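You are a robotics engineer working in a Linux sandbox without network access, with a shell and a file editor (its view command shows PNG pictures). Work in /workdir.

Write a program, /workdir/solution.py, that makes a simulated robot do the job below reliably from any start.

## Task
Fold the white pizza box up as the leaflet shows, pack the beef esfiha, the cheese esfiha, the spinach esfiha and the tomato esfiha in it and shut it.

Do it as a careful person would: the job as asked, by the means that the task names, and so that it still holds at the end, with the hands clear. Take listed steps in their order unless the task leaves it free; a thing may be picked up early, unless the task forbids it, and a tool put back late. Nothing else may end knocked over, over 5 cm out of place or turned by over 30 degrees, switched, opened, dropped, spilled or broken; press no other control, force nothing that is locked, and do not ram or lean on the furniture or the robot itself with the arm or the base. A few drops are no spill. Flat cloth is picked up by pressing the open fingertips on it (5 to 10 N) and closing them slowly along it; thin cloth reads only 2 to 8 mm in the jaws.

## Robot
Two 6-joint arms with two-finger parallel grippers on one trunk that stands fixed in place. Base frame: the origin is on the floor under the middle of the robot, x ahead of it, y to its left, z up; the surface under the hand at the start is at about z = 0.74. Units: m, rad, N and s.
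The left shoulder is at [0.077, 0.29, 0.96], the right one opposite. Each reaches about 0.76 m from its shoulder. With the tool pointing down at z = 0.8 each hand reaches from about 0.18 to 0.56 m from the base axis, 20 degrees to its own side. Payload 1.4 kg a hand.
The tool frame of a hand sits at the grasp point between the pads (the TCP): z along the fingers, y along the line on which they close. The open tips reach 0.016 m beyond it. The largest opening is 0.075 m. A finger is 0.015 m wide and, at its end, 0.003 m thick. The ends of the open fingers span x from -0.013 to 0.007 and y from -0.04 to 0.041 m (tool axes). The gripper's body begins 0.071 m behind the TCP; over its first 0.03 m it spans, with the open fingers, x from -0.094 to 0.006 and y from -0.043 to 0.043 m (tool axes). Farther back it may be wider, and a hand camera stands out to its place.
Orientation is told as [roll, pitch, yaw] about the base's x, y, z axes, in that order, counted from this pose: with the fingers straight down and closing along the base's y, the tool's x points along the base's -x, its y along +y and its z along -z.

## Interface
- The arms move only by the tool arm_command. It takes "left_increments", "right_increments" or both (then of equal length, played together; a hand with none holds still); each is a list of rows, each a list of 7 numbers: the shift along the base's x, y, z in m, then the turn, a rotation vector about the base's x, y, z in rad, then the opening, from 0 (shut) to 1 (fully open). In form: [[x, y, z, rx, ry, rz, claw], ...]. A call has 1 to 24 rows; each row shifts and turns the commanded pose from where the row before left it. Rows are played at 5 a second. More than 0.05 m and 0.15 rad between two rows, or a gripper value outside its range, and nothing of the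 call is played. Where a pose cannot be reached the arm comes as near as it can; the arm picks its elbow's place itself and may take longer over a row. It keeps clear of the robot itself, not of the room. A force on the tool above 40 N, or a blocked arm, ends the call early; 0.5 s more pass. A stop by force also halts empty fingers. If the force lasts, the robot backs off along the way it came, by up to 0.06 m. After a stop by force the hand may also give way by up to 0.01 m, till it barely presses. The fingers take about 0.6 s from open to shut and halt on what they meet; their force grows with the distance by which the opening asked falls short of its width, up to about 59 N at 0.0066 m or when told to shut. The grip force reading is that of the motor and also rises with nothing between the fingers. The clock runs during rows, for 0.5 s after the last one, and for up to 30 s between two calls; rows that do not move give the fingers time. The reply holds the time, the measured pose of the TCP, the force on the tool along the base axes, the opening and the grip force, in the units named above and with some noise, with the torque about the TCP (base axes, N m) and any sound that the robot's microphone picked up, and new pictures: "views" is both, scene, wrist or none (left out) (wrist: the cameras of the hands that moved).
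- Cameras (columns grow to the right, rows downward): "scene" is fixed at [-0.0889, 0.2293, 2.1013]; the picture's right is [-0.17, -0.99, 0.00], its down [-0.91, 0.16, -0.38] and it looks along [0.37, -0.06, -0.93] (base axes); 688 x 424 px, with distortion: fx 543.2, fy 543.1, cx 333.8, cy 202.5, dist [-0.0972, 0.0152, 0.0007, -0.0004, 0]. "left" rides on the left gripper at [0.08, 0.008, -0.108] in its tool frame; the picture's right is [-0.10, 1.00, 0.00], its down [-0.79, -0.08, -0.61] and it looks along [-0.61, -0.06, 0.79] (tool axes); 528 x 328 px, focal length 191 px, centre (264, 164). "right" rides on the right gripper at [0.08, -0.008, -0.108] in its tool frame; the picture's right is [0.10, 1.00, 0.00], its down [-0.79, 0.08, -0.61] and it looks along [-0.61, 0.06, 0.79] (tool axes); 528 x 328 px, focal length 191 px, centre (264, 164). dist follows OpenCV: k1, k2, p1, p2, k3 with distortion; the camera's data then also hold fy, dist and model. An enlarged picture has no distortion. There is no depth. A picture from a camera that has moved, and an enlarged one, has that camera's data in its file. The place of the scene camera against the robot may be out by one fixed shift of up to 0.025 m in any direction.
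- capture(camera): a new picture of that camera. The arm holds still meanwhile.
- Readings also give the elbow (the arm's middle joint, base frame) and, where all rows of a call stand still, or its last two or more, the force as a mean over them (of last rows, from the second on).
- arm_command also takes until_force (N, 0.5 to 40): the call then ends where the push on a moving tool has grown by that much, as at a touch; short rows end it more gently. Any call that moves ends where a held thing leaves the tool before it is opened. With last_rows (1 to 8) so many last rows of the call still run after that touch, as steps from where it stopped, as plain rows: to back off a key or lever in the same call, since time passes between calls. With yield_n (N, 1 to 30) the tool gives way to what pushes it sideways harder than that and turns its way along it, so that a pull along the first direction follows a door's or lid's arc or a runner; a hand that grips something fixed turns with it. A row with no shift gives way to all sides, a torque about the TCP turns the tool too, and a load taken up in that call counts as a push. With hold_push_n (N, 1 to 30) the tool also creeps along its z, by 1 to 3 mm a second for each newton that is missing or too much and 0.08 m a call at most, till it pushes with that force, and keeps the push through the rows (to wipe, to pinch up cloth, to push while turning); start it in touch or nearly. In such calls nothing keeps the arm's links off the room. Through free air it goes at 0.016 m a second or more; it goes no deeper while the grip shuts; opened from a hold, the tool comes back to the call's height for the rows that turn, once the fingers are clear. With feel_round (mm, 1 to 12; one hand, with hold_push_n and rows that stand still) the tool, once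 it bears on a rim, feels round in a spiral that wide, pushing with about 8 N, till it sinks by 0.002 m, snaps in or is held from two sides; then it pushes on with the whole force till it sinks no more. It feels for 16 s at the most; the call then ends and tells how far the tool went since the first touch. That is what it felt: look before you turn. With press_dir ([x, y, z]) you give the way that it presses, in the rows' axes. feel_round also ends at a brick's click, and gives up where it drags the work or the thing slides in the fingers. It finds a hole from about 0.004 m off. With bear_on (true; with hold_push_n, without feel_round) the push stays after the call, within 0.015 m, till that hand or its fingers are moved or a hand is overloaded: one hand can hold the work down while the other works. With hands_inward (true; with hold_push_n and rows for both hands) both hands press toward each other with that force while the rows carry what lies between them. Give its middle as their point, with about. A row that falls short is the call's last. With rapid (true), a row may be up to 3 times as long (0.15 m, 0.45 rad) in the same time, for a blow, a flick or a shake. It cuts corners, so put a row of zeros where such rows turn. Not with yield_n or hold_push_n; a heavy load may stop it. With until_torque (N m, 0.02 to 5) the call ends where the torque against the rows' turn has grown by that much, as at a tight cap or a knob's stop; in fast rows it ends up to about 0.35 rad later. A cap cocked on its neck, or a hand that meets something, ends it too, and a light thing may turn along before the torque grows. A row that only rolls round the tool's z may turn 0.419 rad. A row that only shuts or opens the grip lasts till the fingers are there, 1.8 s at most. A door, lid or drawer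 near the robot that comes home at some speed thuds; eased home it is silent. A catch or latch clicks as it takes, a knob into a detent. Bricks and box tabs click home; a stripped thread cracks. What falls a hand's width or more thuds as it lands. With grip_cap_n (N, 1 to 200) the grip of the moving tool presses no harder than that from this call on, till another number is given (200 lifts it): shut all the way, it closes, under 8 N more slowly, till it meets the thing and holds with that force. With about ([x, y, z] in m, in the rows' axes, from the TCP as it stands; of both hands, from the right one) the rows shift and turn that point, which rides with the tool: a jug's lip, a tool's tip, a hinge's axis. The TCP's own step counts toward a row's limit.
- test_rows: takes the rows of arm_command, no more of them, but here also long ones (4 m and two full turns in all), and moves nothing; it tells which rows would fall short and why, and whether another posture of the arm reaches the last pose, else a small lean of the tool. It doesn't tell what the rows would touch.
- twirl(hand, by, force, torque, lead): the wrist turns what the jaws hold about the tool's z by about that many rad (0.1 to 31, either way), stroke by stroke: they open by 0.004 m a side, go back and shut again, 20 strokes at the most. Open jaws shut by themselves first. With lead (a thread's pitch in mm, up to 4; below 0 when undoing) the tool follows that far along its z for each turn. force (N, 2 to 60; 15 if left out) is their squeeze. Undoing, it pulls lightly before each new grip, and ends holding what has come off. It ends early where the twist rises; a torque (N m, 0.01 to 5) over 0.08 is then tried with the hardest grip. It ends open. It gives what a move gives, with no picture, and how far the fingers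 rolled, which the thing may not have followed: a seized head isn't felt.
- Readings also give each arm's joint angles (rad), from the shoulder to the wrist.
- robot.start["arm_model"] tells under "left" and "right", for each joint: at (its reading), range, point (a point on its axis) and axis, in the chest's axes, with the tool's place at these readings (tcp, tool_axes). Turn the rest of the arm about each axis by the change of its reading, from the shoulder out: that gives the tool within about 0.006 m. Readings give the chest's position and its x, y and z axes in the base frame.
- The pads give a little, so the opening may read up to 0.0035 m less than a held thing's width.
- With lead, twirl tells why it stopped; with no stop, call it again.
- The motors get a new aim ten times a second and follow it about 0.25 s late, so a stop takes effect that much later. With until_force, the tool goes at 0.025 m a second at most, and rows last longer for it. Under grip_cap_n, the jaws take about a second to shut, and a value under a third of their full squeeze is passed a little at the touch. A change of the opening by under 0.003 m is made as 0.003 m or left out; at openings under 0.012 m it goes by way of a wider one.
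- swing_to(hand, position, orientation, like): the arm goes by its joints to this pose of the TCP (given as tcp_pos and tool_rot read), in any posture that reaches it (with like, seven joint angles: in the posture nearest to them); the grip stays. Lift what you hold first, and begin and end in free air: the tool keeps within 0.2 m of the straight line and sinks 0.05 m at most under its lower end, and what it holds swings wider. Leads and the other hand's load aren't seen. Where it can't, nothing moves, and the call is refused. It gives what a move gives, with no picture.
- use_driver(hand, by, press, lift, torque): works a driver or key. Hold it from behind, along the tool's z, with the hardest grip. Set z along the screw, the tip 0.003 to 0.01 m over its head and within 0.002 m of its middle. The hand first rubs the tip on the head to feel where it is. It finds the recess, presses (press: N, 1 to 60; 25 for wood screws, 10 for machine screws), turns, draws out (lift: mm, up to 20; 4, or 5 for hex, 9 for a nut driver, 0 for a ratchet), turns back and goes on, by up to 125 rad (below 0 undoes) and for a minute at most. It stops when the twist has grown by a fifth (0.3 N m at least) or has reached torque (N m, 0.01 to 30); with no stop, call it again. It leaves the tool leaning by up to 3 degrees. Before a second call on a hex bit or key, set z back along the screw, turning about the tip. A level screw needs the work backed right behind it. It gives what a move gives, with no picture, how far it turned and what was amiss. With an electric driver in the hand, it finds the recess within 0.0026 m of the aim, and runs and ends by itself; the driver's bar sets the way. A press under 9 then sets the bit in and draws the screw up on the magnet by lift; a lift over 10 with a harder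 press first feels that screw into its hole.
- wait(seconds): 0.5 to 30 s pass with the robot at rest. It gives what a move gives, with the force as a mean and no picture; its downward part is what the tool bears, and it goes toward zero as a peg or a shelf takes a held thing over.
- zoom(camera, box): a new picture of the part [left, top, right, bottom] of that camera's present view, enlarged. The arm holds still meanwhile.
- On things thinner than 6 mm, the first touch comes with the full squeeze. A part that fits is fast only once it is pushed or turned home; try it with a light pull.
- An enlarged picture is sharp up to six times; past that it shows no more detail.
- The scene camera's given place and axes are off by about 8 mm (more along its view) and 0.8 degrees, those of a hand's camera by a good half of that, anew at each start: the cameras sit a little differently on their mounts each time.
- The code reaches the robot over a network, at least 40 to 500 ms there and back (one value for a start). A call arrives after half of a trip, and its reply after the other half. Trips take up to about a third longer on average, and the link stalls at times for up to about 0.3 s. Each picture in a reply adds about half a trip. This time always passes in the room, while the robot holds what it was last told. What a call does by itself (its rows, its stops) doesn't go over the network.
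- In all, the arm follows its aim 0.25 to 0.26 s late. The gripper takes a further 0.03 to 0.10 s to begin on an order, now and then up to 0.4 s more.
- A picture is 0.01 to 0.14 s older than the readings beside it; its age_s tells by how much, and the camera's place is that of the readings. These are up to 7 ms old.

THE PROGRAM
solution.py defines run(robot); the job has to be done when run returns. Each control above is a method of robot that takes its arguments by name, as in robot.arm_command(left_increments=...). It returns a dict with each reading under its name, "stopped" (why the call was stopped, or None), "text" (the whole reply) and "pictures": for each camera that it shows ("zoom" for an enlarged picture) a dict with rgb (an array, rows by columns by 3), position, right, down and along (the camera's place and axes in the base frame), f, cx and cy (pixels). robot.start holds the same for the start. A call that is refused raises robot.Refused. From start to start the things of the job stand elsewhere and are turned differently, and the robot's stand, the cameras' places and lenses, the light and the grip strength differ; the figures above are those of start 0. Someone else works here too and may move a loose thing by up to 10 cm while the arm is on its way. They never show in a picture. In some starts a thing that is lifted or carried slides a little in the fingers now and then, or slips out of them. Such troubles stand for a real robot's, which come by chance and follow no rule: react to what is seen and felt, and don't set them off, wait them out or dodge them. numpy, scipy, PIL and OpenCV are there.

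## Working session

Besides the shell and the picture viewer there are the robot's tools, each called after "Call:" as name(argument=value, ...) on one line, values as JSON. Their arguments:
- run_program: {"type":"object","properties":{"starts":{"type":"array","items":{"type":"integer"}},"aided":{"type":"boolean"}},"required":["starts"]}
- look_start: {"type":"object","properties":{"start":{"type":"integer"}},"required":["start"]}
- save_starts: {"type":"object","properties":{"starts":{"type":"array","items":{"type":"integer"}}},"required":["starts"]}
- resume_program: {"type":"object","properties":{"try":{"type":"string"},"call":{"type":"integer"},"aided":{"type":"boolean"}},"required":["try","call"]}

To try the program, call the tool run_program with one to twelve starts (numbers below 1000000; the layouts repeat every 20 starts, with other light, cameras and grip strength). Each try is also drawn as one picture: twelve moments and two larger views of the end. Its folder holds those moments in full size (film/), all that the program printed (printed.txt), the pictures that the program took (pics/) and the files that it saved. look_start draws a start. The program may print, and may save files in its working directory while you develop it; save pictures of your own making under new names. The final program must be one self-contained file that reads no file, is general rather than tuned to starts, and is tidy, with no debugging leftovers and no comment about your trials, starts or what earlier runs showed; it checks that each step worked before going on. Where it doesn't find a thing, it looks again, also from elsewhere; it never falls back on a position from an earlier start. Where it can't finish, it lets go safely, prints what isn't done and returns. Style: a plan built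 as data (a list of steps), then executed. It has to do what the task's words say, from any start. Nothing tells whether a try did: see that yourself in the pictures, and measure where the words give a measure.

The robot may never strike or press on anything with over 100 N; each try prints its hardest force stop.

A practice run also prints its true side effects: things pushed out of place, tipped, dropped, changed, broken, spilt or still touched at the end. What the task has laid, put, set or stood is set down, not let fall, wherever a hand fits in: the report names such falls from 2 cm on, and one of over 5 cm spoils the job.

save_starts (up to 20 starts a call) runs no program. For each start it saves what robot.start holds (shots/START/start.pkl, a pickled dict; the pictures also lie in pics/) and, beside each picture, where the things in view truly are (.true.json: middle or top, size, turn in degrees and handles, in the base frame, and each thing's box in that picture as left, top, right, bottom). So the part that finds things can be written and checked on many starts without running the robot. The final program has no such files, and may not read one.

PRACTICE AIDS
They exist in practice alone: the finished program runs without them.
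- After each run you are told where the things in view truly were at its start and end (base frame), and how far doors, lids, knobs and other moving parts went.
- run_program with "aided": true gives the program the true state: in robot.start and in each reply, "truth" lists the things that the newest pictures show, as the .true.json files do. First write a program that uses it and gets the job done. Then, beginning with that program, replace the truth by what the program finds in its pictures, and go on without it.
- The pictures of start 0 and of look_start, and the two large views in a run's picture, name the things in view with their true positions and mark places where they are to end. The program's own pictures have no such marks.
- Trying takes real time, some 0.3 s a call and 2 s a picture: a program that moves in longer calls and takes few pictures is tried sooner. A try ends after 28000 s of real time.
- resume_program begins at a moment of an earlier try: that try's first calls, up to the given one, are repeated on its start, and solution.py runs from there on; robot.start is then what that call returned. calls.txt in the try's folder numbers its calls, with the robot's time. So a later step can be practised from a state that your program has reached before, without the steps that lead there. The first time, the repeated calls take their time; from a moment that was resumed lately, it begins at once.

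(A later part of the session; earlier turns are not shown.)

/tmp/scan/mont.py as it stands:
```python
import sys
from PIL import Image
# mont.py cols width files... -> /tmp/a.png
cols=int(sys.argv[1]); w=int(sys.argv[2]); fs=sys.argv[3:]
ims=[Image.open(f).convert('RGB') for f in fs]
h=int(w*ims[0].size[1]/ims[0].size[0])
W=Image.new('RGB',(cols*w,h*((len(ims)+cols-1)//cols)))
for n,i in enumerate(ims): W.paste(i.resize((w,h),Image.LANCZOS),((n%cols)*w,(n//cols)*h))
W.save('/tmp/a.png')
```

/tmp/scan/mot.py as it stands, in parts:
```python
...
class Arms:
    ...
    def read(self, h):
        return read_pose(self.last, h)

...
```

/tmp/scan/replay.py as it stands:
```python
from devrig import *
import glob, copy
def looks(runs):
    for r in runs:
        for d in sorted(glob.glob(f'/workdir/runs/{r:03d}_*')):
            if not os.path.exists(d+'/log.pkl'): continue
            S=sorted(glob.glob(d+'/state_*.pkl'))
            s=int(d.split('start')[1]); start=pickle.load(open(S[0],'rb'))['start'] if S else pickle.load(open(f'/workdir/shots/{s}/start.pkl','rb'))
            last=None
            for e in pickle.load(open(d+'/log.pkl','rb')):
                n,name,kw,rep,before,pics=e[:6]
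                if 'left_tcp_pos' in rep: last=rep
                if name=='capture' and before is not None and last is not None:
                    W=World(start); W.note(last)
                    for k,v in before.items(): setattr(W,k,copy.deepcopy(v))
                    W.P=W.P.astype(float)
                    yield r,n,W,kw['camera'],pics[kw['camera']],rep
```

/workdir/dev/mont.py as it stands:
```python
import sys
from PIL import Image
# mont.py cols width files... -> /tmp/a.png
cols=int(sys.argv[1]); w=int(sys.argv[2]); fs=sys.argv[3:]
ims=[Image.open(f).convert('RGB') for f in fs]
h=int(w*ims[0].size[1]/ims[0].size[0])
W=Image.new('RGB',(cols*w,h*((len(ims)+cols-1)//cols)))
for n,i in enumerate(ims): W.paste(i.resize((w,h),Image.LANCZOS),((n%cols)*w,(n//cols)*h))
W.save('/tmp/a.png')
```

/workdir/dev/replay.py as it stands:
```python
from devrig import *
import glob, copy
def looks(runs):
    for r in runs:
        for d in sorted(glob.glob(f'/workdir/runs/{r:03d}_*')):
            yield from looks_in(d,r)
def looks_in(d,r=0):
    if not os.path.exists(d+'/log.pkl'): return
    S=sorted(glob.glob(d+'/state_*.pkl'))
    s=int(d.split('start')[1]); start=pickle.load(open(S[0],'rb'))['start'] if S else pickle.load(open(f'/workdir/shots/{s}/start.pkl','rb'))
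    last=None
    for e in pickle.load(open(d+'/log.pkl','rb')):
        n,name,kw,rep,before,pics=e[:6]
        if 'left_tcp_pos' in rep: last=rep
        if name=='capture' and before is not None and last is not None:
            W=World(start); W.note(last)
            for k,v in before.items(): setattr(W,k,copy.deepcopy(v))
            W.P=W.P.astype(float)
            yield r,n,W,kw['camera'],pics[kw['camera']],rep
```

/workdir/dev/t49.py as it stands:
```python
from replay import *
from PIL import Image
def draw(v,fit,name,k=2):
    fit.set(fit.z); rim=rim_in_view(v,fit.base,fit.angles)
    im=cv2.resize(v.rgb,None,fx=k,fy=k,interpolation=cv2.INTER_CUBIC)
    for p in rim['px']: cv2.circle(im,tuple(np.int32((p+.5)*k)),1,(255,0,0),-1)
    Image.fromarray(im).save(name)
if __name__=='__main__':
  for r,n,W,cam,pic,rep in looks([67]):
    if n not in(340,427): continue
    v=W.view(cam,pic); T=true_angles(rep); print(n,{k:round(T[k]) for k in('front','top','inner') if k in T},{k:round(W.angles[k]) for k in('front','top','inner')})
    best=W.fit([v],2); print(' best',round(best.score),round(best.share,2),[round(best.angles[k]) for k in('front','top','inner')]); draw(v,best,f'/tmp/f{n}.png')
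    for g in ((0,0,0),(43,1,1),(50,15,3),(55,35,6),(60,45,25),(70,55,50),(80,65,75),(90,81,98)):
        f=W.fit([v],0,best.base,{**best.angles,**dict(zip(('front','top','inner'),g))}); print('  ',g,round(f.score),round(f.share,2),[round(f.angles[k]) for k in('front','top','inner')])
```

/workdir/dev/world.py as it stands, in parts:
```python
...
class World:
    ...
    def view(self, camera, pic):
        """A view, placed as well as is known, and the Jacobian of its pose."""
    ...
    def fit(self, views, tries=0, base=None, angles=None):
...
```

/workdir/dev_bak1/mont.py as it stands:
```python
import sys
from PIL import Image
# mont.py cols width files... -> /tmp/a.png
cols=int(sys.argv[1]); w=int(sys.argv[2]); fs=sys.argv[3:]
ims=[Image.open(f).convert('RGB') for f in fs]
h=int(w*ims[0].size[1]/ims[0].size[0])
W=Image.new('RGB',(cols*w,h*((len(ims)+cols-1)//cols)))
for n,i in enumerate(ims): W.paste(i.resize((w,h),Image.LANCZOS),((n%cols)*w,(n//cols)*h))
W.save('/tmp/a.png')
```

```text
truly, at the end (base frame, m): white pizza box middle [0.377, 0.053, 0.741], turned -7.0 degrees; white pizza box inside top [0.377, 0.055, 0.743], turned -7.0 degrees; white pizza box left lid wing middle [0.292, 0.068, 0.769], turned to 91.3 degrees (shut 90.0, open 0.0); white pizza box back wall middle [0.389, 0.15, 0.766], turned to 87.5 degrees (shut 90.0, open 0.0); white pizza box left side middle [0.286, 0.065, 0.766], turned to 89.5 degrees (shut 90.0, open 0.0); white pizza box lid middle [0.378, 0.06, 0.788], turned to 93.6 degrees (shut 90.0, open 0.0); white pizza box right back ear middle [0.453, 0.138, 0.766], turned to 89.4 degrees (shut 90.0, open 0.0); white pizza box wall top middle [0.366, -0.039, 0.79], turned to 81.2 degrees (shut 90.0, open 0.0); white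 pizza box right lid wing middle [0.463, 0.047, 0.769], turned to 92.6 degrees (shut 90.0, open 0.0); white pizza box inner wall middle [0.366, -0.036, 0.767], turned to 97.9 degrees (shut 90.0, open 0.0); white pizza box right side middle [0.468, 0.042, 0.766], turned to 89.5 degrees (shut 90.0, open 0.0); white pizza box front wall middle [0.365, -0.043, 0.766], turned to 89.5 degrees (shut 90.0, open 0.0); esfiha tray middle [0.413, -0.176, 0.744], turned -78.0 degrees
truly, parts that move: white pizza box left front ear turns from 90 (shut) to 0 (open) degrees: -0 at the start, -29.6 to 159.9 on the way, 89.6 at the end; white pizza box front wall turns from 90 (shut) to 0 (open) degrees: -0 at the start, -2.6 to 91.4 on the way, 89.5 at the end; white pizza box wall top turns from 90 (shut) to 0 (open) degrees: -0 at the start, -0.4 to 97.9 on the way, 81.2 at the end; white pizza box inner wall turns from 90 (shut) to 0 (open) degrees: 0 at the start, 0 to 108.8 on the way, 97.9 at the end; white pizza box left side turns from 90 (shut) to 0 (open) degrees: 0 at the start, 0 to 147.1 on the way, 89.5 at the end; white pizza box right front ear turns from 90 (shut) to 0 (open) degrees: -0 at the start, -28.2 to 154.5 on the way, 89.6 at the end; white pizza box right side turns from 90 (shut) to 0 (open) degrees: 0 at the start, 0 to 146.8 on the way, 89.5 at the end; white pizza box left back ear turns from 90 (shut) to 0 (open) degrees: 0 at the start, -29.5 to 163.8 on the way, 90.3 at the end
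TIME 1582 cpu 158 sim 1429 {'arm_command': 1140, 'wait': 147, 'capture': 68, 'zoom': 3}

start 21: the program ran to its end; ended at 722 s after 330 calls; force stops 0; side effects: none; picture: runs/076_start21/film.png
truly, at the start (base frame, m): white pizza box middle [0.283, 0.127, 0.741], turned 0.0 degrees; beef esfiha middle [0.278, -0.182, 0.752], turned -150.0 degrees; white pizza box inside top [0.283, 0.129, 0.743], turned 0.0 degrees; cheese esfiha middle [0.36, -0.213, 0.752], turned -80.0 degrees; spinach esfiha middle [0.345, -0.3, 0.752], turned -10.0 degrees; tomato esfiha middle [0.427, -0.331, 0.752], turned 60.0 degrees; white pizza box front wall middle [0.283, 0.007, 0.741], turned to -0.0 degrees (shut 90.0, open 0.0); white pizza box wall top middle [0.282, -0.021, 0.741], turned to -0.0 degrees (shut 90.0, open 0.0); white pizza box inner wall middle [0.282, -0.048, 0.741], turned to 0.0 degrees (shut 90.0, open 0.0); white pizza box left front ear middle [0.167, 0.005, 0.741], turned to -0.0 degrees (shut 90.0, open 0.0); white pizza box right front ear middle [0.398, 0.004, 0.741], turned to -0.0 degrees (shut 90.0, open 0.0); esfiha tray middle [0.352, -0.257, 0.744], turned -150.0 degrees; white pizza box left side middle [0.167, 0.128, 0.741], turned to 0.0 degrees (shut 90.0, open 0.0); white pizza box right side middle [0.399, 0.127, 0.741], turned to 0.0 degrees (shut 90.0, open 0.0); white pizza box back wall middle [0.284, 0.248, 0.741], turned to -0.0 degrees (shut 90.0, open 0.0); white pizza box left back ear middle [0.168, 0.248, 0.741], turned to 0.0 degrees (shut 90.0, open 0.0)
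truly, at the end (base frame, m): white pizza box middle [0.361, 0.119, 0.742], turned 5.0 degrees; beef esfiha middle [0.278, -0.182, 0.752], turned -150.0 degrees; white pizza box inside top [0.361, 0.121, 0.743], turned 5.0 degrees; cheese esfiha middle [0.36, -0.213, 0.752], turned -80.0 degrees; spinach esfiha middle [0.345, -0.3, 0.752], turned -10.0 degrees; tomato esfiha middle [0.427, -0.331, 0.752], turned 60.0 degrees; white pizza box right back ear middle [0.419, 0.218, 0.767], turned to 89.5 degrees (shut 90.0, open 0.0); white pizza box left back ear middle [0.252, 0.23, 0.765], turned to -12.9 degrees (shut 90.0, open 0.0); white pizza box left side middle [0.268, 0.111, 0.766], turned to 86.8 degrees (shut 90.0, open 0.0); white pizza box back wall middle [0.35, 0.24, 0.742], turned to -0.0 degrees (shut 90.0, open 0.0); white pizza box right side middle [0.453, 0.127, 0.766], turned to 86.4 degrees (shut 90.0, open 0.0); white pizza box left front ear middle [0.305, 0.021, 0.767], turned to 90.2 degrees (shut 90.0, open 0.0); white pizza box lid middle [0.341, 0.355, 0.741], turned to 0.0 degrees (shut 90.0, open 0.0); white pizza box left lid wing middle [0.235, 0.349, 0.742], turned to 0.1 degrees (shut 90.0, open 0.0); white pizza box front wall middle [0.371, -0.001, 0.742], turned to -0.0 degrees (shut 90.0, open 0.0); white pizza box right front ear middle [0.47, 0.006, 0.765], turned to -13.2 degrees (shut 90.0, open 0.0)
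truly, parts that move: white pizza box front wall turns from 90 (shut) to 0 (open) degrees: -0 at the start, -0.4 to 1.8 on the way, -0 at the end; white pizza box wall top turns from 90 (shut) to 0 (open) degrees: -0 at the start, -0.3 to 0.3 on the way, 0.3 at the end; white pizza box inner wall turns from 90 (shut) to 0 (open) degrees: 0 at the start, 0 to 0.4 on the way, 0.1 at the end; white pizza box left front ear turns from 90 (shut) to 0 (open) degrees: -0 at the start, -27.9 to 157.4 on the way, 90.2 at the end; white pizza box right front ear turns from 90 (shut) to 0 (open) degrees: -0 at the start, -29 to -0 on the way, -13.2 at the end; white pizza box left side turns from 90 (shut) to 0 (open) degrees: 0 at the start, 0 to 146.7 on the way, 86.8 at the end; white pizza box right side turns from 90 (shut) to 0 (open) degrees: 0 at the start, 0 to 147 on the way, 86.4 at the end; white pizza box back wall turns from 90 (shut) to 0 (open) degrees: -0 at the start, -2 to 0.2 on the way, -0 at the end
While trying to fold in the near front ear: the card is not between the fingers.
While trying to fold in the near front ear: the card is not between the fingers.
While trying to fold in the near front ear: the card is not between the fingers.
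While trying to fold in the near front ear: the card is not between the fingers.
While trying to fold in the near front ear: the card is not between the fingers.
GAVE UP 6 tries to fold in the near front ear have failed
TIME 1018 cpu 189 sim 722 {'arm_command': 577, 'wait': 90, 'capture': 34, 'zoom': 2}

start 26: the program ran to its end; ended at 1427 s after 697 calls; force stops 0; side effects: none; picture: runs/076_start26/film.png
truly, at the start (base frame, m): white pizza box middle [0.512, 0.13, 0.741], turned 9.0 degrees; beef esfiha middle [0.42, -0.204, 0.752], turned -97.0 degrees; white pizza box inside top [0.512, 0.131, 0.743], turned 9.0 degrees; cheese esfiha middle [0.495, -0.157, 0.752], turned -27.0 degrees; spinach esfiha middle [0.555, -0.221, 0.752], turned 43.0 degrees; tomato esfiha middle [0.63, -0.174, 0.752], turned 113.0 degrees; esfiha tray middle [0.525, -0.189, 0.744], turned -97.0 degrees; white pizza box left side middle [0.398, 0.112, 0.741], turned to 0.0 degrees (shut 90.0, open 0.0); white pizza box left front ear middle [0.417, -0.009, 0.741], turned to -0.0 degrees (shut 90.0, open 0.0); white pizza box left back ear middle [0.379, 0.23, 0.741], turned to 0.0 degrees (shut 90.0, open 0.0); white pizza box inner wall middle [0.539, -0.043, 0.741], turned to 0.0 degrees (shut 90.0, open 0.0); white pizza box wall top middle [0.535, -0.017, 0.741], turned to -0.0 degrees (shut 90.0, open 0.0); white pizza box front wall middle [0.531, 0.01, 0.741], turned to -0.0 degrees (shut 90.0, open 0.0); white pizza box back wall middle [0.493, 0.249, 0.741], turned to -0.0 degrees (shut 90.0, open 0.0); white pizza box left lid wing middle [0.37, 0.35, 0.741], turned to 0.0 degrees (shut 90.0, open 0.0); white pizza box lid middle [0.475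, 0.363, 0.741], turned to 0.0 degrees (shut 90.0, open 0.0)
truly, at the end (base frame, m): white pizza box middle [0.354, 0.097, 0.741], turned 1.0 degrees; white pizza box inside top [0.353, 0.098, 0.743], turned 1.0 degrees; white pizza box left back ear middle [0.287, 0.189, 0.766], turned to 89.4 degrees (shut 90.0, open 0.0); white pizza box back wall middle [0.352, 0.194, 0.766], turned to 88.0 degrees (shut 90.0, open 0.0); white pizza box left lid wing middle [0.267, 0.099, 0.767], turned to 90.6 degrees (shut 90.0, open 0.0); white pizza box lid middle [0.353, 0.103, 0.786], turned to 94.0 degrees (shut 90.0, open 0.0); white pizza box left side middle [0.262, 0.095, 0.766], turned to 89.5 degrees (shut 90.0, open 0.0); white pizza box right back ear middle [0.417, 0.191, 0.766], turned to 89.4 degrees (shut 90.0, open 0.0); white pizza box right lid wing middle [0.439, 0.102, 0.767], turned to 93.5 degrees (shut 90.0, open 0.0); white pizza box wall top middle [0.355, 0.003, 0.79], turned to 79.2 degrees (shut 90.0, open 0.0); white pizza box right side middle [0.445, 0.098, 0.766], turned to 89.5 degrees (shut 90.0, open 0.0); white pizza box inner wall middle [0.355, 0.007, 0.767], turned to 99.8 degrees (shut 90.0, open 0.0); white pizza box front wall middle [0.355, 0.0, 0.766], turned to 89.5 degrees (shut 90.0, open 0.0); white pizza box right front ear middle [0.418, 0.004, 0.766], turned to 89.6 degrees (shut 90.0, open 0.0); esfiha tray middle [0.525, -0.189, 0.744], turned -97.0 degrees
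truly, parts that move: white pizza box left side turns from 90 (shut) to 0 (open) degrees: 0 at the start, 0 to 145.6 on the way, 89.5 at the end; white pizza box left front ear turns from 90 (shut) to 0 (open) degrees: -0 at the start, -26.3 to 163.7 on the way, 89.6 at the end; white pizza box left back ear turns from 90 (shut) to 0 (open) degrees: 0 at the start, -26.2 to 163.5 on the way, 89.4 at the end; white pizza box inner wall turns from 90 (shut) to 0 (open) degrees: 0 at the start, 0 to 108.3 on the way, 99.8 at the end; white pizza box wall top turns from 90 (shut) to 0 (open) degrees: -0 at the start, -0 to 97.3 on the way, 79.2 at the end; white pizza box front wall turns from 90 (shut) to 0 (open) degrees: -0 at the start, -0.1 to 90.7 on the way, 89.5 at the end; white pizza box back wall turns from 90 (shut) to 0 (open) degrees: -0 at the start, -2.3 to 90.5 on the way, 88 at the end; white pizza box left lid wing turns from 90 (shut) to 0 (open) degrees: 0 at the start, 0 to 163.7 on the way, 90.6 at the end
While trying to fold in the near front ear: the card is not between the fingers.
While trying to fold in the near front ear: the card is not between the fingers.
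While trying to fold in the near front ear: the card is not between the fingers.
TIME 1677 cpu 213 sim 1426 {'arm_command': 1146, 'wait': 148, 'capture': 67, 'zoom': 2}

start 31: the program ran to its end; ended at 825 s after 352 calls; force stops 0; side effects: none; picture: runs/076_start31/film.png
truly, at the start (base frame, m): white pizza box middle [0.484, 0.151, 0.741], turned -15.0 degrees; beef esfiha middle [0.411, -0.235, 0.752], turned -76.0 degrees; white pizza box inside top [0.484, 0.153, 0.743], turned -15.0 degrees; cheese esfiha middle [0.464, -0.165, 0.752], turned -6.0 degrees; spinach esfiha middle [0.544, -0.203, 0.752], turned 64.0 degrees; tomato esfiha middle [0.596, -0.133, 0.752], turned 134.0 degrees; white pizza box left front ear middle [0.341, 0.062, 0.741], turned to -0.0 degrees (shut 90.0, open 0.0); white pizza box left side middle [0.372, 0.18, 0.741], turned to 0.0 degrees (shut 90.0, open 0.0); esfiha tray middle [0.504, -0.184, 0.744], turned -76.0 degrees; white pizza box front wall middle [0.454, 0.034, 0.741], turned to -0.0 degrees (shut 90.0, open 0.0); white pizza box wall top middle [0.447, 0.008, 0.741], turned to -0.0 degrees (shut 90.0, open 0.0); white pizza box left back ear middle [0.403, 0.296, 0.741], turned to 0.0 degrees (shut 90.0, open 0.0); white pizza box inner wall middle [0.44, -0.019, 0.741], turned to 0.0 degrees (shut 90.0, open 0.0); white pizza box back wall middle [0.514, 0.268, 0.741], turned to -0.0 degrees (shut 90.0, open 0.0); white pizza box right front ear middle [0.565, 0.003, 0.741], turned to -0.0 degrees (shut 90.0, open 0.0); white pizza box right side middle [0.596, 0.122, 0.741], turned to 0.0 degrees (shut 90.0, open 0.0)
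truly, at the end (base frame, m): white pizza box middle [0.375, 0.116, 0.742], turned -2.0 degrees; beef esfiha middle [0.411, -0.235, 0.752], turned -76.0 degrees; white pizza box inside top [0.375, 0.118, 0.743], turned -2.0 degrees; cheese esfiha middle [0.464, -0.165, 0.752], turned -6.0 degrees; spinach esfiha middle [0.544, -0.203, 0.752], turned 64.0 degrees; tomato esfiha middle [0.596, -0.133, 0.752], turned 134.0 degrees; white pizza box right back ear middle [0.444, 0.21, 0.767], turned to 83.6 degrees (shut 90.0, open 0.0); white pizza box left back ear middle [0.279, 0.238, 0.765], turned to -14.4 degrees (shut 90.0, open 0.0); white pizza box left side middle [0.283, 0.118, 0.766], turned to 87.3 degrees (shut 90.0, open 0.0); white pizza box back wall middle [0.379, 0.237, 0.742], turned to -0.1 degrees (shut 90.0, open 0.0); white pizza box right side middle [0.468, 0.114, 0.766], turned to 86.3 degrees (shut 90.0, open 0.0); white pizza box left front ear middle [0.31, 0.025, 0.767], turned to 90.6 degrees (shut 90.0, open 0.0); white pizza box lid middle [0.382, 0.352, 0.741], turned to 0.1 degrees (shut 90.0, open 0.0); white pizza box left lid wing middle [0.276, 0.358, 0.741], turned to -0.0 degrees (shut 90.0, open 0.0); white pizza box front wall middle [0.372, -0.005, 0.742], turned to 0.0 degrees (shut 90.0, open 0.0); white pizza box right front ear middle [0.471, -0.008, 0.765], turned to -11.2 degrees (shut 90.0, open 0.0)
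truly, parts that move: white pizza box left front ear turns from 90 (shut) to 0 (open) degrees: -0 at the start, -30.7 to 164.1 on the way, 90.6 at the end; white pizza box left side turns from 90 (shut) to 0 (open) degrees: 0 at the start, 0 to 147.4 on the way, 87.3 at the end; white pizza box front wall turns from 90 (shut) to 0 (open) degrees: -0 at the start, -0.1 to 0.7 on the way, 0 at the end; white pizza box wall top turns from 90 (shut) to 0 (open) degrees: -0 at the start, -0 to 0.5 on the way, -0 at the end; white pizza box left back ear turns from 90 (shut) to 0 (open) degrees: 0 at the start, -30.7 to 0 on the way, -14.4 at the end; white pizza box inner wall turns from 90 (shut) to 0 (open) degrees: 0 at the start, 0 to 0 on the way, 0 at the end; white pizza box back wall turns from 90 (shut) to 0 (open) degrees: -0 at the start, -1 to 0.1 on the way, -0.1 at the end; white pizza box right front ear turns from 90 (shut) to 0 (open) degrees: -0 at the start, -25.9 to 0.2 on the way, -11.2 at the end
While trying to fold in the near front ear: the card is not between the fingers.
While trying to fold in the near front ear: the card is not between the fingers.
While trying to fold in the near front ear: the card is not between the fingers.
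While trying to fold in the near front ear: the card is not between the fingers.
While trying to fold in the near front ear: the card is not between the fingers.
GAVE UP 6 tries to fold in the near front ear have failed
TIME 1127 cpu 134 sim 824 {'arm_command': 694, 'wait': 124, 'capture': 52, 'zoom': 3}

start 23: the program ran to its end; ended at 1483 s after 667 calls; force stops 0; side effects: none; picture: runs/076_start23/film.png
truly, at the start (base frame, m): white pizza box middle [0.475, 0.131, 0.741], turned -1.0 degrees; beef esfiha middle [0.599, -0.154, 0.752], turned 107.0 degrees; white pizza box inside top [0.475, 0.133, 0.743], turned -1.0 degrees; cheese esfiha middle [0.55, -0.227, 0.752], turned 177.0 degrees; spinach esfiha middle [0.469, -0.193, 0.752], turned -113.0 degrees; tomato esfiha middle [0.42, -0.266, 0.752], turned -43.0 degrees; white pizza box left side middle [0.359, 0.133, 0.741], turned to 0.0 degrees (shut 90.0, open 0.0); white pizza box left front ear middle [0.357, 0.011, 0.741], turned to -0.0 degrees (shut 90.0, open 0.0); white pizza box left back ear middle [0.362, 0.254, 0.741], turned to 0.0 degrees (shut 90.0, open 0.0); white pizza box front wall middle [0.472, 0.01, 0.741], turned to -0.0 degrees (shut 90.0, open 0.0); esfiha tray middle [0.51, -0.21, 0.744], turned 107.0 degrees; white pizza box wall top middle [0.472, -0.017, 0.741], turned to -0.0 degrees (shut 90.0, open 0.0); white pizza box inner wall middle [0.471, -0.044, 0.741], turned to 0.0 degrees (shut 90.0, open 0.0); white pizza box back wall middle [0.478, 0.252, 0.741], turned to -0.0 degrees (shut 90.0, open 0.0); white pizza box right side middle [0.591, 0.128, 0.741], turned to 0.0 degrees (shut 90.0, open 0.0); white pizza box right front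 ear middle [0.588, 0.006, 0.741], turned to -0.0 degrees (shut 90.0, open 0.0)
truly, at the end (base frame, m): white pizza box middle [0.362, 0.091, 0.741], turned -2.0 degrees; white pizza box inside top [0.362, 0.093, 0.743], turned -2.0 degrees; white pizza box left back ear middle [0.301, 0.187, 0.766], turned to 89.5 degrees (shut 90.0, open 0.0); white pizza box back wall middle [0.366, 0.188, 0.766], turned to 88.5 degrees (shut 90.0, open 0.0); white pizza box left lid wing middle [0.276, 0.099, 0.767], turned to 92.5 degrees (shut 90.0, open 0.0); white pizza box left side middle [0.27, 0.095, 0.766], turned to 89.5 degrees (shut 90.0, open 0.0); white pizza box lid middle [0.362, 0.098, 0.786], turned to 93.5 degrees (shut 90.0, open 0.0); white pizza box right back ear middle [0.43, 0.182, 0.766], turned to 90.2 degrees (shut 90.0, open 0.0); white pizza box wall top middle [0.358, -0.002, 0.79], turned to 79.2 degrees (shut 90.0, open 0.0); white pizza box right side middle [0.453, 0.088, 0.766], turned to 89.5 degrees (shut 90.0, open 0.0); white pizza box inner wall middle [0.358, 0.002, 0.767], turned to 99.8 degrees (shut 90.0, open 0.0); white pizza box front wall middle [0.357, -0.005, 0.766], turned to 89.5 degrees (shut 90.0, open 0.0); white pizza box right front ear middle [0.42, -0.005, 0.766], turned to 89.6 degrees (shut 90.0, open 0.0); esfiha tray middle [0.51, -0.211, 0.744], turned 107.0 degrees
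truly, parts that move: white pizza box left side turns from 90 (shut) to 0 (open) degrees: 0 at the start, 0 to 145.8 on the way, 89.5 at the end; white pizza box left front ear turns from 90 (shut) to 0 (open) degrees: -0 at the start, -26.9 to 160 on the way, 89.6 at the end; white pizza box left back ear turns from 90 (shut) to 0 (open) degrees: 0 at the start, -26.9 to 163 on the way, 89.5 at the end; white pizza box front wall turns from 90 (shut) to 0 (open) degrees: -0 at the start, -3.4 to 91.9 on the way, 89.5 at the end; white pizza box wall top turns from 90 (shut) to 0 (open) degrees: -0 at the start, -0.4 to 97.2 on the way, 79.2 at the end; white pizza box inner wall turns from 90 (shut) to 0 (open) degrees: 0 at the start, -0.1 to 108.9 on the way, 99.8 at the end; white pizza box back wall turns from 90 (shut) to 0 (open) degrees: -0 at the start, -0.4 to 90.5 on the way, 88.5 at the end; white pizza box right side turns from 90 (shut) to 0 (open) degrees: 0 at the start, 0 to 147.3 on the way, 89.5 at the end
While trying to fold in the far wing: the edge slipped off the finger.
While trying to pack the tomato esfiha: it is not in the fingers.
TIME 1669 cpu 162 sim 1483 {'arm_command': 1186, 'wait': 162, 'capture': 74, 'zoom': 3}

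start 28: the program ran to its end; ended at 124 s after 70 calls; force stops 0; side effects: none; picture: runs/076_start28/film.png
truly, at the start (base frame, m): white pizza box middle [0.457, 0.051, 0.741], turned 19.0 degrees; beef esfiha middle [0.513, -0.221, 0.752], turned 120.0 degrees; white pizza box inside top [0.457, 0.052, 0.743], turned 19.0 degrees; cheese esfiha middle [0.483, -0.304, 0.752], turned -170.0 degrees; spinach esfiha middle [0.396, -0.29, 0.752], turned -100.0 degrees; tomato esfiha middle [0.365, -0.372, 0.752], turned -30.0 degrees; white pizza box left side middle [0.348, 0.012, 0.741], turned to 0.0 degrees (shut 90.0, open 0.0); white pizza box left back ear middle [0.309, 0.126, 0.741], turned to 0.0 degrees (shut 90.0, open 0.0); white pizza box left front ear middle [0.389, -0.103, 0.741], turned to -0.0 degrees (shut 90.0, open 0.0); esfiha tray middle [0.439, -0.297, 0.744], turned 120.0 degrees; white pizza box back wall middle [0.418, 0.165, 0.741], turned to -0.0 degrees (shut 90.0, open 0.0); white pizza box front wall middle [0.497, -0.063, 0.741], turned to -0.0 degrees (shut 90.0, open 0.0); white pizza box left lid wing middle [0.278, 0.242, 0.741], turned to 0.0 degrees (shut 90.0, open 0.0); white pizza box wall top middle [0.506, -0.089, 0.741], turned to -0.0 degrees (shut 90.0, open 0.0); white pizza box inner wall middle [0.515, -0.115, 0.741], turned to 0.0 degrees (shut 90.0, open 0.0); white pizza box lid middle [0.379, 0.274, 0.741], turned to 0.0 degrees (shut 90.0, open 0.0)
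truly, at the end (base frame, m): white pizza box middle [0.457, 0.051, 0.741], turned 19.0 degrees; beef esfiha middle [0.513, -0.221, 0.752], turned 120.0 degrees; white pizza box inside top [0.457, 0.052, 0.743], turned 19.0 degrees; cheese esfiha middle [0.483, -0.304, 0.752], turned -170.0 degrees; spinach esfiha middle [0.396, -0.29, 0.752], turned -100.0 degrees; tomato esfiha middle [0.365, -0.372, 0.752], turned -30.0 degrees; white pizza box left side middle [0.348, 0.012, 0.741], turned to 0.0 degrees (shut 90.0, open 0.0); white pizza box back wall middle [0.418, 0.165, 0.741], turned to -0.0 degrees (shut 90.0, open 0.0); white pizza box left back ear middle [0.309, 0.126, 0.741], turned to 0.0 degrees (shut 90.0, open 0.0); white pizza box front wall middle [0.497, -0.063, 0.741], turned to -0.0 degrees (shut 90.0, open 0.0); white pizza box right side middle [0.567, 0.089, 0.741], turned to 0.0 degrees (shut 90.0, open 0.0); white pizza box left front ear middle [0.389, -0.103, 0.741], turned to -0.0 degrees (shut 90.0, open 0.0); white pizza box right back ear middle [0.527, 0.202, 0.741], turned to 0.0 degrees (shut 90.0, open 0.0); white pizza box wall top middle [0.506, -0.089, 0.741], turned to -0.0 degrees (shut 90.0, open 0.0); white pizza box inner wall middle [0.515, -0.115, 0.741], turned to 0.0 degrees (shut 90.0, open 0.0); white pizza box lid middle [0.379, 0.274, 0.741], turned to 0.0 degrees (shut 90.0, open 0.0)
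truly, parts that move: white pizza box left side turns from 90 (shut) to 0 (open) degrees: 0 at the start, 0 to 0 on the way, 0 at the end; white pizza box left back ear turns from 90 (shut) to 0 (open) degrees: 0 at the start, 0 to 0 on the way, 0 at the end; white pizza box left front ear turns from 90 (shut) to 0 (open) degrees: -0 at the start, -0 to -0 on the way, -0 at the end; white pizza box back wall turns from 90 (shut) to 0 (open) degrees: -0 at the start, -0 to -0 on the way, -0 at the end; white pizza box front wall turns from 90 (shut) to 0 (open) degrees: -0 at the start, -0 to -0 on the way, -0 at the end; white pizza box left lid wing turns from 90 (shut) to 0 (open) degrees: 0 at the start, 0 to 0 on the way, 0 at the end; white pizza box wall top turns from 90 (shut) to 0 (open) degrees: -0 at the start, -0 to -0 on the way, -0 at the end; white pizza box inner wall turns from 90 (shut) to 0 (open) degrees: 0 at the start, 0 to 0 on the way, 0 at the end
GAVE UP no tomato esfiha is to be seen
TIME 141 cpu 10 sim 123 {'arm_command': 83, 'wait': 29, 'capture': 17, 'zoom': 2}

start 37: the program ran to its end; ended at 1578 s after 776 calls; force stops 5, the hardest at 40 N; side effects: none; picture: runs/076_start37/film.png
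truly, at the start (base frame, m): white pizza box middle [0.381, 0.153, 0.741], turned 14.0 degrees; beef esfiha middle [0.253, -0.211, 0.752], turned -97.0 degrees; white pizza box inside top [0.381, 0.155, 0.743], turned 14.0 degrees; cheese esfiha middle [0.327, -0.163, 0.752], turned -27.0 degrees; spinach esfiha middle [0.388, -0.227, 0.752], turned 43.0 degrees; tomato esfiha middle [0.462, -0.179, 0.752], turned 113.0 degrees; white pizza box left side middle [0.269, 0.125, 0.741], turned to 0.0 degrees (shut 90.0, open 0.0); white pizza box left front ear middle [0.299, 0.006, 0.741], turned to -0.0 degrees (shut 90.0, open 0.0); esfiha tray middle [0.358, -0.195, 0.744], turned -97.0 degrees; white pizza box front wall middle [0.41, 0.036, 0.741], turned to -0.0 degrees (shut 90.0, open 0.0); white pizza box wall top middle [0.417, 0.009, 0.741], turned to -0.0 degrees (shut 90.0, open 0.0); white pizza box left back ear middle [0.24, 0.242, 0.741], turned to 0.0 degrees (shut 90.0, open 0.0); white pizza box inner wall middle [0.424, -0.017, 0.741], turned to 0.0 degrees (shut 90.0, open 0.0); white pizza box back wall middle [0.352, 0.27, 0.741], turned to -0.0 degrees (shut 90.0, open 0.0); white pizza box right side middle [0.494, 0.181, 0.741], turned to 0.0 degrees (shut 90.0, open 0.0); white pizza box right front ear middle [0.523, 0.062, 0.741], turned to -0.0 degrees (shut 90.0, open 0.0)
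truly, at the end (base frame, m): white pizza box middle [0.369, 0.1, 0.741], turned 0.0 degrees; white pizza box inside top [0.368, 0.102, 0.743], turned 0.0 degrees; white pizza box left back ear middle [0.303, 0.193, 0.766], turned to 89.5 degrees (shut 90.0, open 0.0); white pizza box back wall middle [0.368, 0.198, 0.766], turned to 88.4 degrees (shut 90.0, open 0.0); white pizza box left lid wing middle [0.281, 0.104, 0.767], turned to 89.6 degrees (shut 90.0, open 0.0); white pizza box lid middle [0.368, 0.107, 0.786], turned to 93.7 degrees (shut 90.0, open 0.0); white pizza box left side middle [0.277, 0.1, 0.766], turned to 89.5 degrees (shut 90.0, open 0.0); white pizza box right back ear middle [0.433, 0.194, 0.766], turned to 90.5 degrees (shut 90.0, open 0.0); white pizza box wall top middle [0.369, 0.007, 0.79], turned to 78.9 degrees (shut 90.0, open 0.0); esfiha tray middle [0.359, -0.191, 0.744], turned -97.0 degrees; white pizza box right side middle [0.46, 0.101, 0.766], turned to 89.5 degrees (shut 90.0, open 0.0); white pizza box inner wall middle [0.369, 0.011, 0.767], turned to 100.1 degrees (shut 90.0, open 0.0); white pizza box front wall middle [0.369, 0.004, 0.766], turned to 89.5 degrees (shut 90.0, open 0.0)
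truly, parts that move: white pizza box left side turns from 90 (shut) to 0 (open) degrees: 0 at the start, 0 to 147.1 on the way, 89.5 at the end; white pizza box left front ear turns from 90 (shut) to 0 (open) degrees: -0 at the start, -29.5 to 162.6 on the way, 89.6 at the end; white pizza box front wall turns from 90 (shut) to 0 (open) degrees: -0 at the start, -2 to 90.8 on the way, 89.5 at the end; white pizza box wall top turns from 90 (shut) to 0 (open) degrees: -0 at the start, -0.4 to 96.9 on the way, 78.9 at the end; white pizza box left back ear turns from 90 (shut) to 0 (open) degrees: 0 at the start, -29.5 to 163 on the way, 89.5 at the end; white pizza box inner wall turns from 90 (shut) to 0 (open) degrees: 0 at the start, 0 to 109.2 on the way, 100.1 at the end; white pizza box back wall turns from 90 (shut) to 0 (open) degrees: -0 at the start, -0.5 to 90.5 on the way, 88.4 at the end; white pizza box right side turns from 90 (shut) to 0 (open) degrees: 0 at the start, 0 to 147 on the way, 89.5 at the end
While trying to fold in the far wing: a pose is out of reach.
While trying to fold in the far wing: a pose is out of reach.
While trying to fold in the far wing: a pose is out of reach.
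While trying to pack the beef esfiha: stopped in row 1 (right hand): the force on the tool passed its limit at 40 N (the readings are from after the stop); the commanded pose is now the measured one.
While trying to pack the beef esfiha: stopped in row 4 (right hand): the force on the tool passed its limit at 40 N (the readings are from after the stop); the commanded pose is now the measured one.
While trying to pack the beef esfiha: stopped in row 4 (right hand): the force on the tool passed its limit at 40 N (the readings are from after the stop); the commanded pose is now the measured one.
While trying to pack the beef esfiha: stopped in row 1 (right hand): the force on the tool passed its limit at 40 N (the readings are from after the stop); the commanded pose is now the measured one.
While trying to pack the beef esfiha: stopped in row 4 (right hand): the force on the tool passed its limit at 40 N (the readings are from after the stop); the commanded pose is now the measured one.
TIME 1887 cpu 209 sim 1578 {'arm_command': 1347, 'wait': 153, 'capture': 59, 'zoom': 2}
```

```bash
cd /workdir/runs; for s in 39 21 31 26; do echo "--- $s"; grep -E "ear|pinched|box \[" 076_start$s/brief.txt | sed -n '/near .* ear/,$p' | cut -c1-150 | head -14; done
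```

```text
--- 39
== fold in the near front ear 1.3 @211 634s
223 pinched r [ -78.9 -125.    27.7] F [-2. -1.  0.] 2.0 fearN=21 [-3.5  0.8 -0.3]
234 box [362. 122.   7.] [-4.5  1.  -0.3] fearN=90(+0)
== fold in the near back ear 0.6 @234 721s
246 pinched l [-88.6 125.8  27.4] F [-0.  1.  0.] 2.0 bearN=5 sideN=90 [-6.   3.1 -0.2]
257 box [362. 123.   7.] [-5.7  1.2 -0.3] bearN=89(-88)
== fold in the near back ear 0.2 @257 786s
269 pinched l [-87.9 127.   27.7] F [1. 1. 0.] 0.0  [-5.7  2.4 -0.1]
277 box [362. 120.   6.] [-4.9  1.8 -0.2] bearN=89(-88)
== fold in the near back ear 0.2 @277 826s
289 pinched l [-87.2 127.8  28.3] F [2. 1. 0.] 0.0  [-6.3  2.4 -0.1]
297 box [362. 118.   6.] [-5.3  1.7 -0.1] bearN=89(-88)
== fold in the near back ear 2.2 @297 876s
303 pinched l [-92.6  41.5  24. ] F [-2.  0.  0.] 2.4 sideN=90 [-6.2  1.3 -0. ]
--- 21
== fold in the near front ear 0.8 @167 430s
179 pinched l [-103.4 -126.6   27.6] F [-2.  2.  1.] 2.0 fearN=-23 front=2 sideN=88 back=-2 [-13.3  11.3   2. ]
190 box [372. 143.   0.] [-11.1  13.3   1.8] fearN=90(-88)
== fold in the near front ear 0.6 @190 548s
202 pinched l [ -97.6 -127.6   27.5] F [ 1. -1.  0.] 0.0  [-10.7  12.7   2.1]
210 box [373. 139.   0.] [-10.4  12.6   1.8] fearN=90(-88)
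== fold in the near front ear 0.7 @210 627s
222 pinched l [ -88.1 -127.9   29. ] F [-1.  1.  0.] 0.0  [-10.8  11.9   2. ]
230 box [373. 137.   1.] [-11.   12.3   1.8] fearN=90(-88)
== fold in the near front ear 2.7 @230 706s
236 pinched l [-92.8  39.4  24.8] F [-1. -1.  0.] 2.4 sideN=90 [-11.1  12.5   2.4]
242 box [351. 126.   7.] [-10.3  12.6   1.9] fearN=90(-88)
255 pinched r [ -79.8 -125.8   29.3] F [0. 0. 1.] 0.0  [-11.6  11.    1.8]
263 box [349. 124.   7.] [-11.8  11.4   1.8] fearN=90(-87)
--- 31
== fold in the near front ear 0.8 @211 671s
224 pinched r [ -89.2 -127.4   28.1] F [-2. -1.  1.] 2.1 fearN=6 [-0.4 10.2  2.3]
235 box [353. 122.   9.] [-2.2  8.6  2.1] fearN=91(-87)
== fold in the near front ear 0.3 @235 783s
248 pinched r [ -86.3 -126.6   28.2] F [0. 1. 1.] 0.0  [-2.6  9.1  2.2]
256 box [353. 122.   9.] [-1.7  9.5  2.2] fearN=91(-87)
== fold in the near front ear 0.3 @256 851s
270 pinched r [ -78.6 -124.3   28.4] F [-0. -0.  1.] 0.0  [-2.   9.2  2.2]
278 box [353. 121.   9.] [-2.2  8.3  2. ] fearN=91(-87)
== fold in the near front ear 2.3 @278 913s
284 pinched l [96.7  0.2 23.3] F [-1.  1.  1.] 2.3 sideF=89 sideN=87 [-5.6  6.3  1.9]
290 box [375. 128.   1.] [-0.9  9.9  1.7] sideF=86(+0) fearN=91(-87)
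303 pinched r [ -78.2 -124.6   29.1] F [-2. -1.  1.] 0.0  [-1.4  9.5  1.6]
311 box [374. 127.   0.] [-1.7  9.2  1.6] fearN=91(-87)
--- 26
== fold in the near front ear 0.7 @199 549s
212 pinched r [ -87.  -128.2   28.4] F [-2. -2.  2.] 2.0 fearN=8 [ 9.4 -2.  -1.3]
223 box [353. 121.  10.] [ 9.2 -0.  -1.3] fearN=89(-89)
== fold in the near front ear 0.5 @223 625s
236 pinched r [ -89.6 -128.2   27.7] F [ 0. -1.  0.] 0.0 back=-1 [ 9.3 -1.2 -1.4]
244 box [353. 121.  10.] [ 9.1 -0.1 -1.4] fearN=89(-88)
== fold in the near front ear 0.4 @244 694s
257 pinched r [ -79.  -124.9   28.6] F [ 1.  1. -2.] 0.0  [ 9.9 -0.5 -1.3]
265 box [353. 123.  10.] [ 8.8 -0.5 -1.3] fearN=89(-87)
== fold in the near front ear 2.4 @265 762s
271 pinched l [97.3 -1.8 25.3] F [-1.  2.  1.] 2.4 sideF=89 [ 4.3 -1.6 -1.6]
277 box [372. 126.   1.] [ 8.4 -0.6 -1.2] sideF=87(+0) fearN=89(-87)
290 pinched r [ -78.3 -124.9   28.1] F [-2. -1. -0.] 0.0  [ 9.1 -1.1 -0.9]
298 box [372. 125.   1.] [ 8.7 -1.4 -1.2] 
```

```bash
cd /workdir/runs; sed -n '/== fold in the far wing/,$p' 076_start37/brief.txt | cut -c1-160 | head -20;  sed -n '/== pack the beef/,$p' 076_start37/brief.txt | cut -c1-160 | head -40; sed -n '/== pack the tomato/,/== shut/p' 076_start23/trace.txt | cut -c1-160 | head -40
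```

```text
== fold in the far wing 0.8 @348 1028s
348 plan ('left', [0.77], array([ 25.,   1.,  10., -15.]), array([ -9.3, 208.9])) 
357 BACK OFF a pose is out of reach
366 box [350. 150.   7.] [-8.4 -6.7 -0.3] 
== fold in the far wing 0.7 @366 1074s
366 plan ('left', [0.7], array([ 25.,   1.,  10., -15.]), array([ -9.3, 208.9])) 
375 BACK OFF a pose is out of reach
384 box [349. 150.   7.] [-8.7 -7.  -0.1] 
== fold in the far wing 0.7 @384 1121s
384 plan ('left', [0.86], array([ 10.,   1.,  10., -15.]), array([ -9.3, 208.9])) 
393 BACK OFF a pose is out of reach
402 box [348. 152.   7.] [-8.9 -7.1 -0.3] 
== fold in the far wing 2.7 @402 1167s
402 plan (0.03, 'right', 'front', array([1., 0., 0.])) 
408 pinched r [ -0.7 -91.6  23.6] F [-2. -2.  1.] 8.7  [-8.9 -6.  -0.1]
MOVED 409 white pizza [ 15. -55.   0.]
414 box [364.  97.  14.] [-8.2 -5.2  0. ] 
414 plan ('left', [0.45], array([-10.,   1.,  10., -15.]), array([  5.4, 221.7])) 
453 box [365. 101.  14.] [-8.4 -4.9  0.2] 
== fold in the near wing 23.4 @453 1276s
== pack the beef esfiha 0.1 @568 1520s
572 plan (array([ 24.,  60., -10.]), 0.73) 
575 shift [-2.6  2.5  0. ] 
STOP 577 stopped in row 1 (right hand): the force on the tool passed its limit at 40 N (the reading
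577 BACK OFF stopped in row 1 (right hand): the force on the tool passed its limit at 40 N (t
586 box [369.  56.  -7.] [-9.9 -4.8 -0.2] 
== pack the beef esfiha 0.1 @586 1550s
590 plan (array([ 24.,  60., -10.]), 0.92) 
593 shift [-3.6  3.2  0. ] 
STOP 594 stopped in row 4 (right hand): the force on the tool passed its limit at 40 N (the reading
594 BACK OFF stopped in row 4 (right hand): the force on the tool passed its limit at 40 N (t
603 box [369.  56.  -7.] [-9.8 -4.5 -0.3] 
== pack the beef esfiha 0.1 @603 1579s
607 plan (array([ 24.,  60., -30.]), 1.02) 
610 shift [-3.1  2.3  0. ] 
STOP 611 stopped in row 4 (right hand): the force on the tool passed its limit at 40 N (the reading
611 BACK OFF stopped in row 4 (right hand): the force on the tool passed its limit at 40 N (t
620 box [370.  57.  -7.] [-9.2 -4.4 -0.2] 
== pack the beef esfiha 2.1 @620 1607s
620 plan (0.02, 'right', 'sideN', array([0., 0., 0.])) 
627 pinched r [-91.8  -1.6  23.8] F [ 0.  0. -0.] 2.5 back=29 [-9.8 -3.9 -0.4]
MOVED 628 white pizza [-12.  38.   0.]
634 box [359.  95.   0.] [-8.7 -4.6 -0.1] 
638 plan (array([ 24.,  60., -20.]), 0.88) 
641 shift [-3.   2.4  0. ] 
STOP 643 stopped in row 1 (right hand): the force on the tool passed its limit at 40 N (the reading
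643 BACK OFF stopped in row 1 (right hand): the force on the tool passed its limit at 40 N (t
652 box [359.  95.   0.] [-8.7 -4.7 -0.1] 
== pack the beef esfiha 0.1 @652 1667s
656 plan (array([ 24.,  50., -20.]), 0.7) 
659 shift [-2.9  3.2  0. ] 
STOP 660 stopped in row 4 (right hand): the force on the tool passed its limit at 40 N (the reading
660 BACK OFF stopped in row 4 (right hand): the force on the tool passed its limit at 40 N (t
668 box [359.  95.   0.] [-8.8 -4.4 -0.1] 
== pack the beef esfiha 0.1 @668 1694s
672 plan (array([24., 60.,  0.]), 0.62) 
675 shift [-3.4  2.4  0. ] 
677 gripped r [-118.5 -295.4    9.9] F [-2. -1. 12.] (52.400000000000006, 2.8) flap=69 [-9.2 -4.4  0.2]
688 box [359.  95.   0.] [-8.5 -4.7 -0. ] 
== pack the cheese esfiha 0.2 @688 1734s
== pack the tomato esfiha 0.0 @588 1511s
592 plan (array([  0., -10., -20.]), 0.03) 
595 shift [ 0.2 -3.2  0. ] 
MOVED 596 tomato esfi [30. 45.  0.]
MOVED 597 tomato esfi [ -6. -17.   1.]
597 gripped r [ 120.2 -320.    17. ] F [-0.  2. 16.] (6.7, 3.9)  [2.5 9.5 1.6]
597 BACK OFF it is not in the fingers
605 locate (0.64, 71) [2.5 9.6 1.5]
605 box [393.  98. -15.] [2.5 9.9 1.5] 
== pack the tomato esfiha 0.0 @605 1549s
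609 plan (array([  0., -20., -20.]), 0.11) 
612 shift [ 0.3 -3.4  0. ] 
614 gripped r [ 140.1 -295.9    8.3] F [-1. -1.  1.] (52.2, 6.9)  [2.5 9.8 1.6]
615 carry r [ 140.2 -295.8   11.1] F [ 1.  0. -3.] (52.2, 6.8)  [2.5 9.8 1.6]
MOVED 616 tomato esfi [-1. -1. 60.]
616 carry r [ 140.2 -297.6   72.3] F [ 3.  2. -2.] (52.2, 7.1)  [2.5 9.8 1.6]
MOVED 617 tomato esfi [-103.  298.    2.]
617 carry r [-40.6 -39.4  73.5] F [1. 2. 0.] (52.2, 6.7)  [2.5 9.9 1.6]
MOVED 618 tomato esfi [  0.   0. -65.]
618 carry r [-41.2 -37.9   7.9] F [3. 8. 2.] (52.2, 7.0)  [2.5 9.9 1.6]
618 carry r [-41.2 -37.9   7.9] F [3. 8. 2.] (52.2, 7.0)  [2.5 9.9 1.6]
624 locate (0.67, 74) [2.5 9.9 1.5]
624 box [393.  98. -15.] [ 2.5 10.   1.5] 
== shut the lid 10.1 @624 1583s
```

```bash
cd /workdir/dev; cat > t67.py <<'E'
from t49 import *
import sys
ims=[]
for d in sorted(glob.glob('/workdir/runs/076_*'))+sorted(glob.glob('/workdir/runs/073_*')):
  B=open(d+'/brief.txt').read().split('\n'); want={}; cur=None
  for l in B:
    if l.startswith('=='): cur=l
    m=re.match(r'(\d+) box',l)
    if m and cur and ' ear' in cur: want[cur]=int(m[1])
  first={}
  for c,n in want.items(): first.setdefault(c.split(' ear')[0],n)
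  out=d[14:]
  L={x[1]:x for x in looks_in(d)}
  for c,N in first.items():
    r,n,W,cam,pic,rep=L[N]; name=('f' if 'front' in c else 'b')+'ear'+('N' if 'near' in c else 'F')
    v=W.view(cam,pic); best=W.fit([v],2)
    sc=[[W.fit([v],t,best.base,{**best.angles,name:a}).score for a in (0,22,45,68,89)] for t in (0,1)]
    out+=f' | {name} {best.share:.2f} {round(max(sc[0][:4])-best.score)} {round(max(sc[1][:4])-best.score)} {round(sc[1][4]-best.score)}'
    if (d[-2:],N) in (('39',257),('21',190),('31',235),('26',223)): draw(v,best,f'/tmp/f{d[-2:]}.png')
  print(out,flush=True)
E
timeout 570 python3 t67.py; python3 mont.py 2 900 /tmp/f39.png /tmp/f21.png /tmp/f31.png /tmp/f26.png
```

```text
076_start20 | fearF 0.20 12 16 20 | fearN 0.87 0 0 1 | bearN 0.85 -6 -5 0 | bearF 0.88 7 7 8 | fearF 0.75 -1 0 1
076_start21 | fearN 0.85 4 5 1 | bearF 0.84 -5 -5 4
076_start23 | bearF 0.80 -14 -14 -13 | fearF 0.18 1 4 9 | fearN 0.81 -8 -8 2 | bearN 0.84 0 -1 0 | fearF 0.74 2 2 3
076_start26 | bearF 0.84 5 5 7 | fearN 0.87 0 0 0 | bearN 0.84 1 1 0 | fearF 0.85 -14 -7 0 | fearF 0.84 2 4 6
076_start28
076_start31 | bearF 0.83 7 7 8 | fearN 0.83 6 5 1
076_start34 | bearF 0.86 13 13 19 | fearN 0.88 -7 -7 1 | bearN 0.85 -4 -4 1 | fearF 0.83 -11 -10 0 | fearF 0.80 1 1 2
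076_start35 | bearF 0.89 6 6 7 | fearN 0.88 0 0 1 | bearN 0.88 -5 -5 0 | fearF 0.87 -16 -16 1 | fearF 0.82 -1 -1 1
076_start36 | bearF 0.75 4 4 6 | fearN 0.88 -3 -1 2 | bearN 0.89 -1 -1 0 | fearF 0.62 93 93 93 | fearF 0.84 -2 -2 0
076_start37 | fearF 0.15 3 6 1 | fearN 0.90 -5 -5 0 | bearN 0.91 -2 -2 0 | bearF 0.84 -12 -2 0 | fearF 0.78 0 0 1
076_start38 | fearF 0.19 4 11 5 | fearN 0.89 -5 -6 0 | bearN 0.87 -5 -5 0 | bearF 0.86 -17 -18 -16 | fearF 0.79 1 1 1
076_start39 | bearF 0.84 -32 2 -23 | fearN 0.87 3 3 0 | bearN 0.84 3 3 0
073_start0 | fearF 0.23 17 20 11 | fearN 0.88 -1 -1 1 | bearN 0.88 -6 -5 0 | bearF 0.86 3 3 5 | fearF 0.77 3 3 4
073_start1 | fearN 0.89 -4 -4 0 | bearN 0.87 -3 -2 0 | fearF 0.88 -12 -12 0 | bearF 0.85 -11 -11 0 | fearF 0.79 0 0 1
073_start10 | bearF 0.92 7 7 7 | fearN 0.90 -6 -6 0 | bearN 0.88 -6 -6 0 | fearF 0.85 -15 -5 -1 | fearF 0.85 0 0 0
073_start11 | bearF 0.83 6 6 8 | fearN 0.87 1 1 0 | bearN 0.83 7 7 1 | fearF 0.81 -3 -1 1 | fearF 0.73 0 0 1
073_start12 | bearF 0.87 12 12 12 | fearN 0.90 -7 -7 0 | bearN 0.88 -10 -8 1 | fearF 0.16 1 2 3 | fearF 0.81 2 3 4
073_start13 | bearF 0.80 -11 -10 5 | fearN 0.88 -4 -1 3 | fearF 0.84 -12 -11 1 | bearN 0.87 -4 -4 0 | fearF 0.82 -1 -1 1
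073_start2 | fearF 0.21 4 194 210 | fearN 0.89 -7 -6 1 | bearN 0.85 -7 -4 1 | bearF 0.86 -7 -8 0 | fearF 0.82 -18 -1 1
073_start4 | bearF 0.87 -8 -8 0 | fearN 0.88 -5 -5 0 | bearN 0.88 -8 -7 0 | fearF 0.87 15 15 17 | fearF 0.83 0 0 1
073_start5 | fearF 0.14 6 4 -1 | fearN 0.92 -3 -4 0 | bearN 0.92 -8 -8 0 | bearF 0.88 -7 -2 1 | fearF 0.81 -1 -2 1
073_start6 | bearF 0.86 4 5 6 | fearN 0.89 -1 -1 0 | bearN 0.85 8 8 1 | fearF 0.87 -4 -2 0 | fearF 0.77 -6 -4 1
073_start7 | fearF 0.23 4 10 5 | fearN 0.88 -6 -4 0 | bearN 0.90 -8 -8 1 | bearF 0.87 -8 -3 1 | fearF 0.83 -1 -2 0
073_start9 | bearF 0.86 19 19 19 | fearN 0.88 -6 -3 2 | bearN 0.87 -5 -5 0 | fearF 0.87 -17 -3 0 | fearF 0.87 -1 -1 1
```

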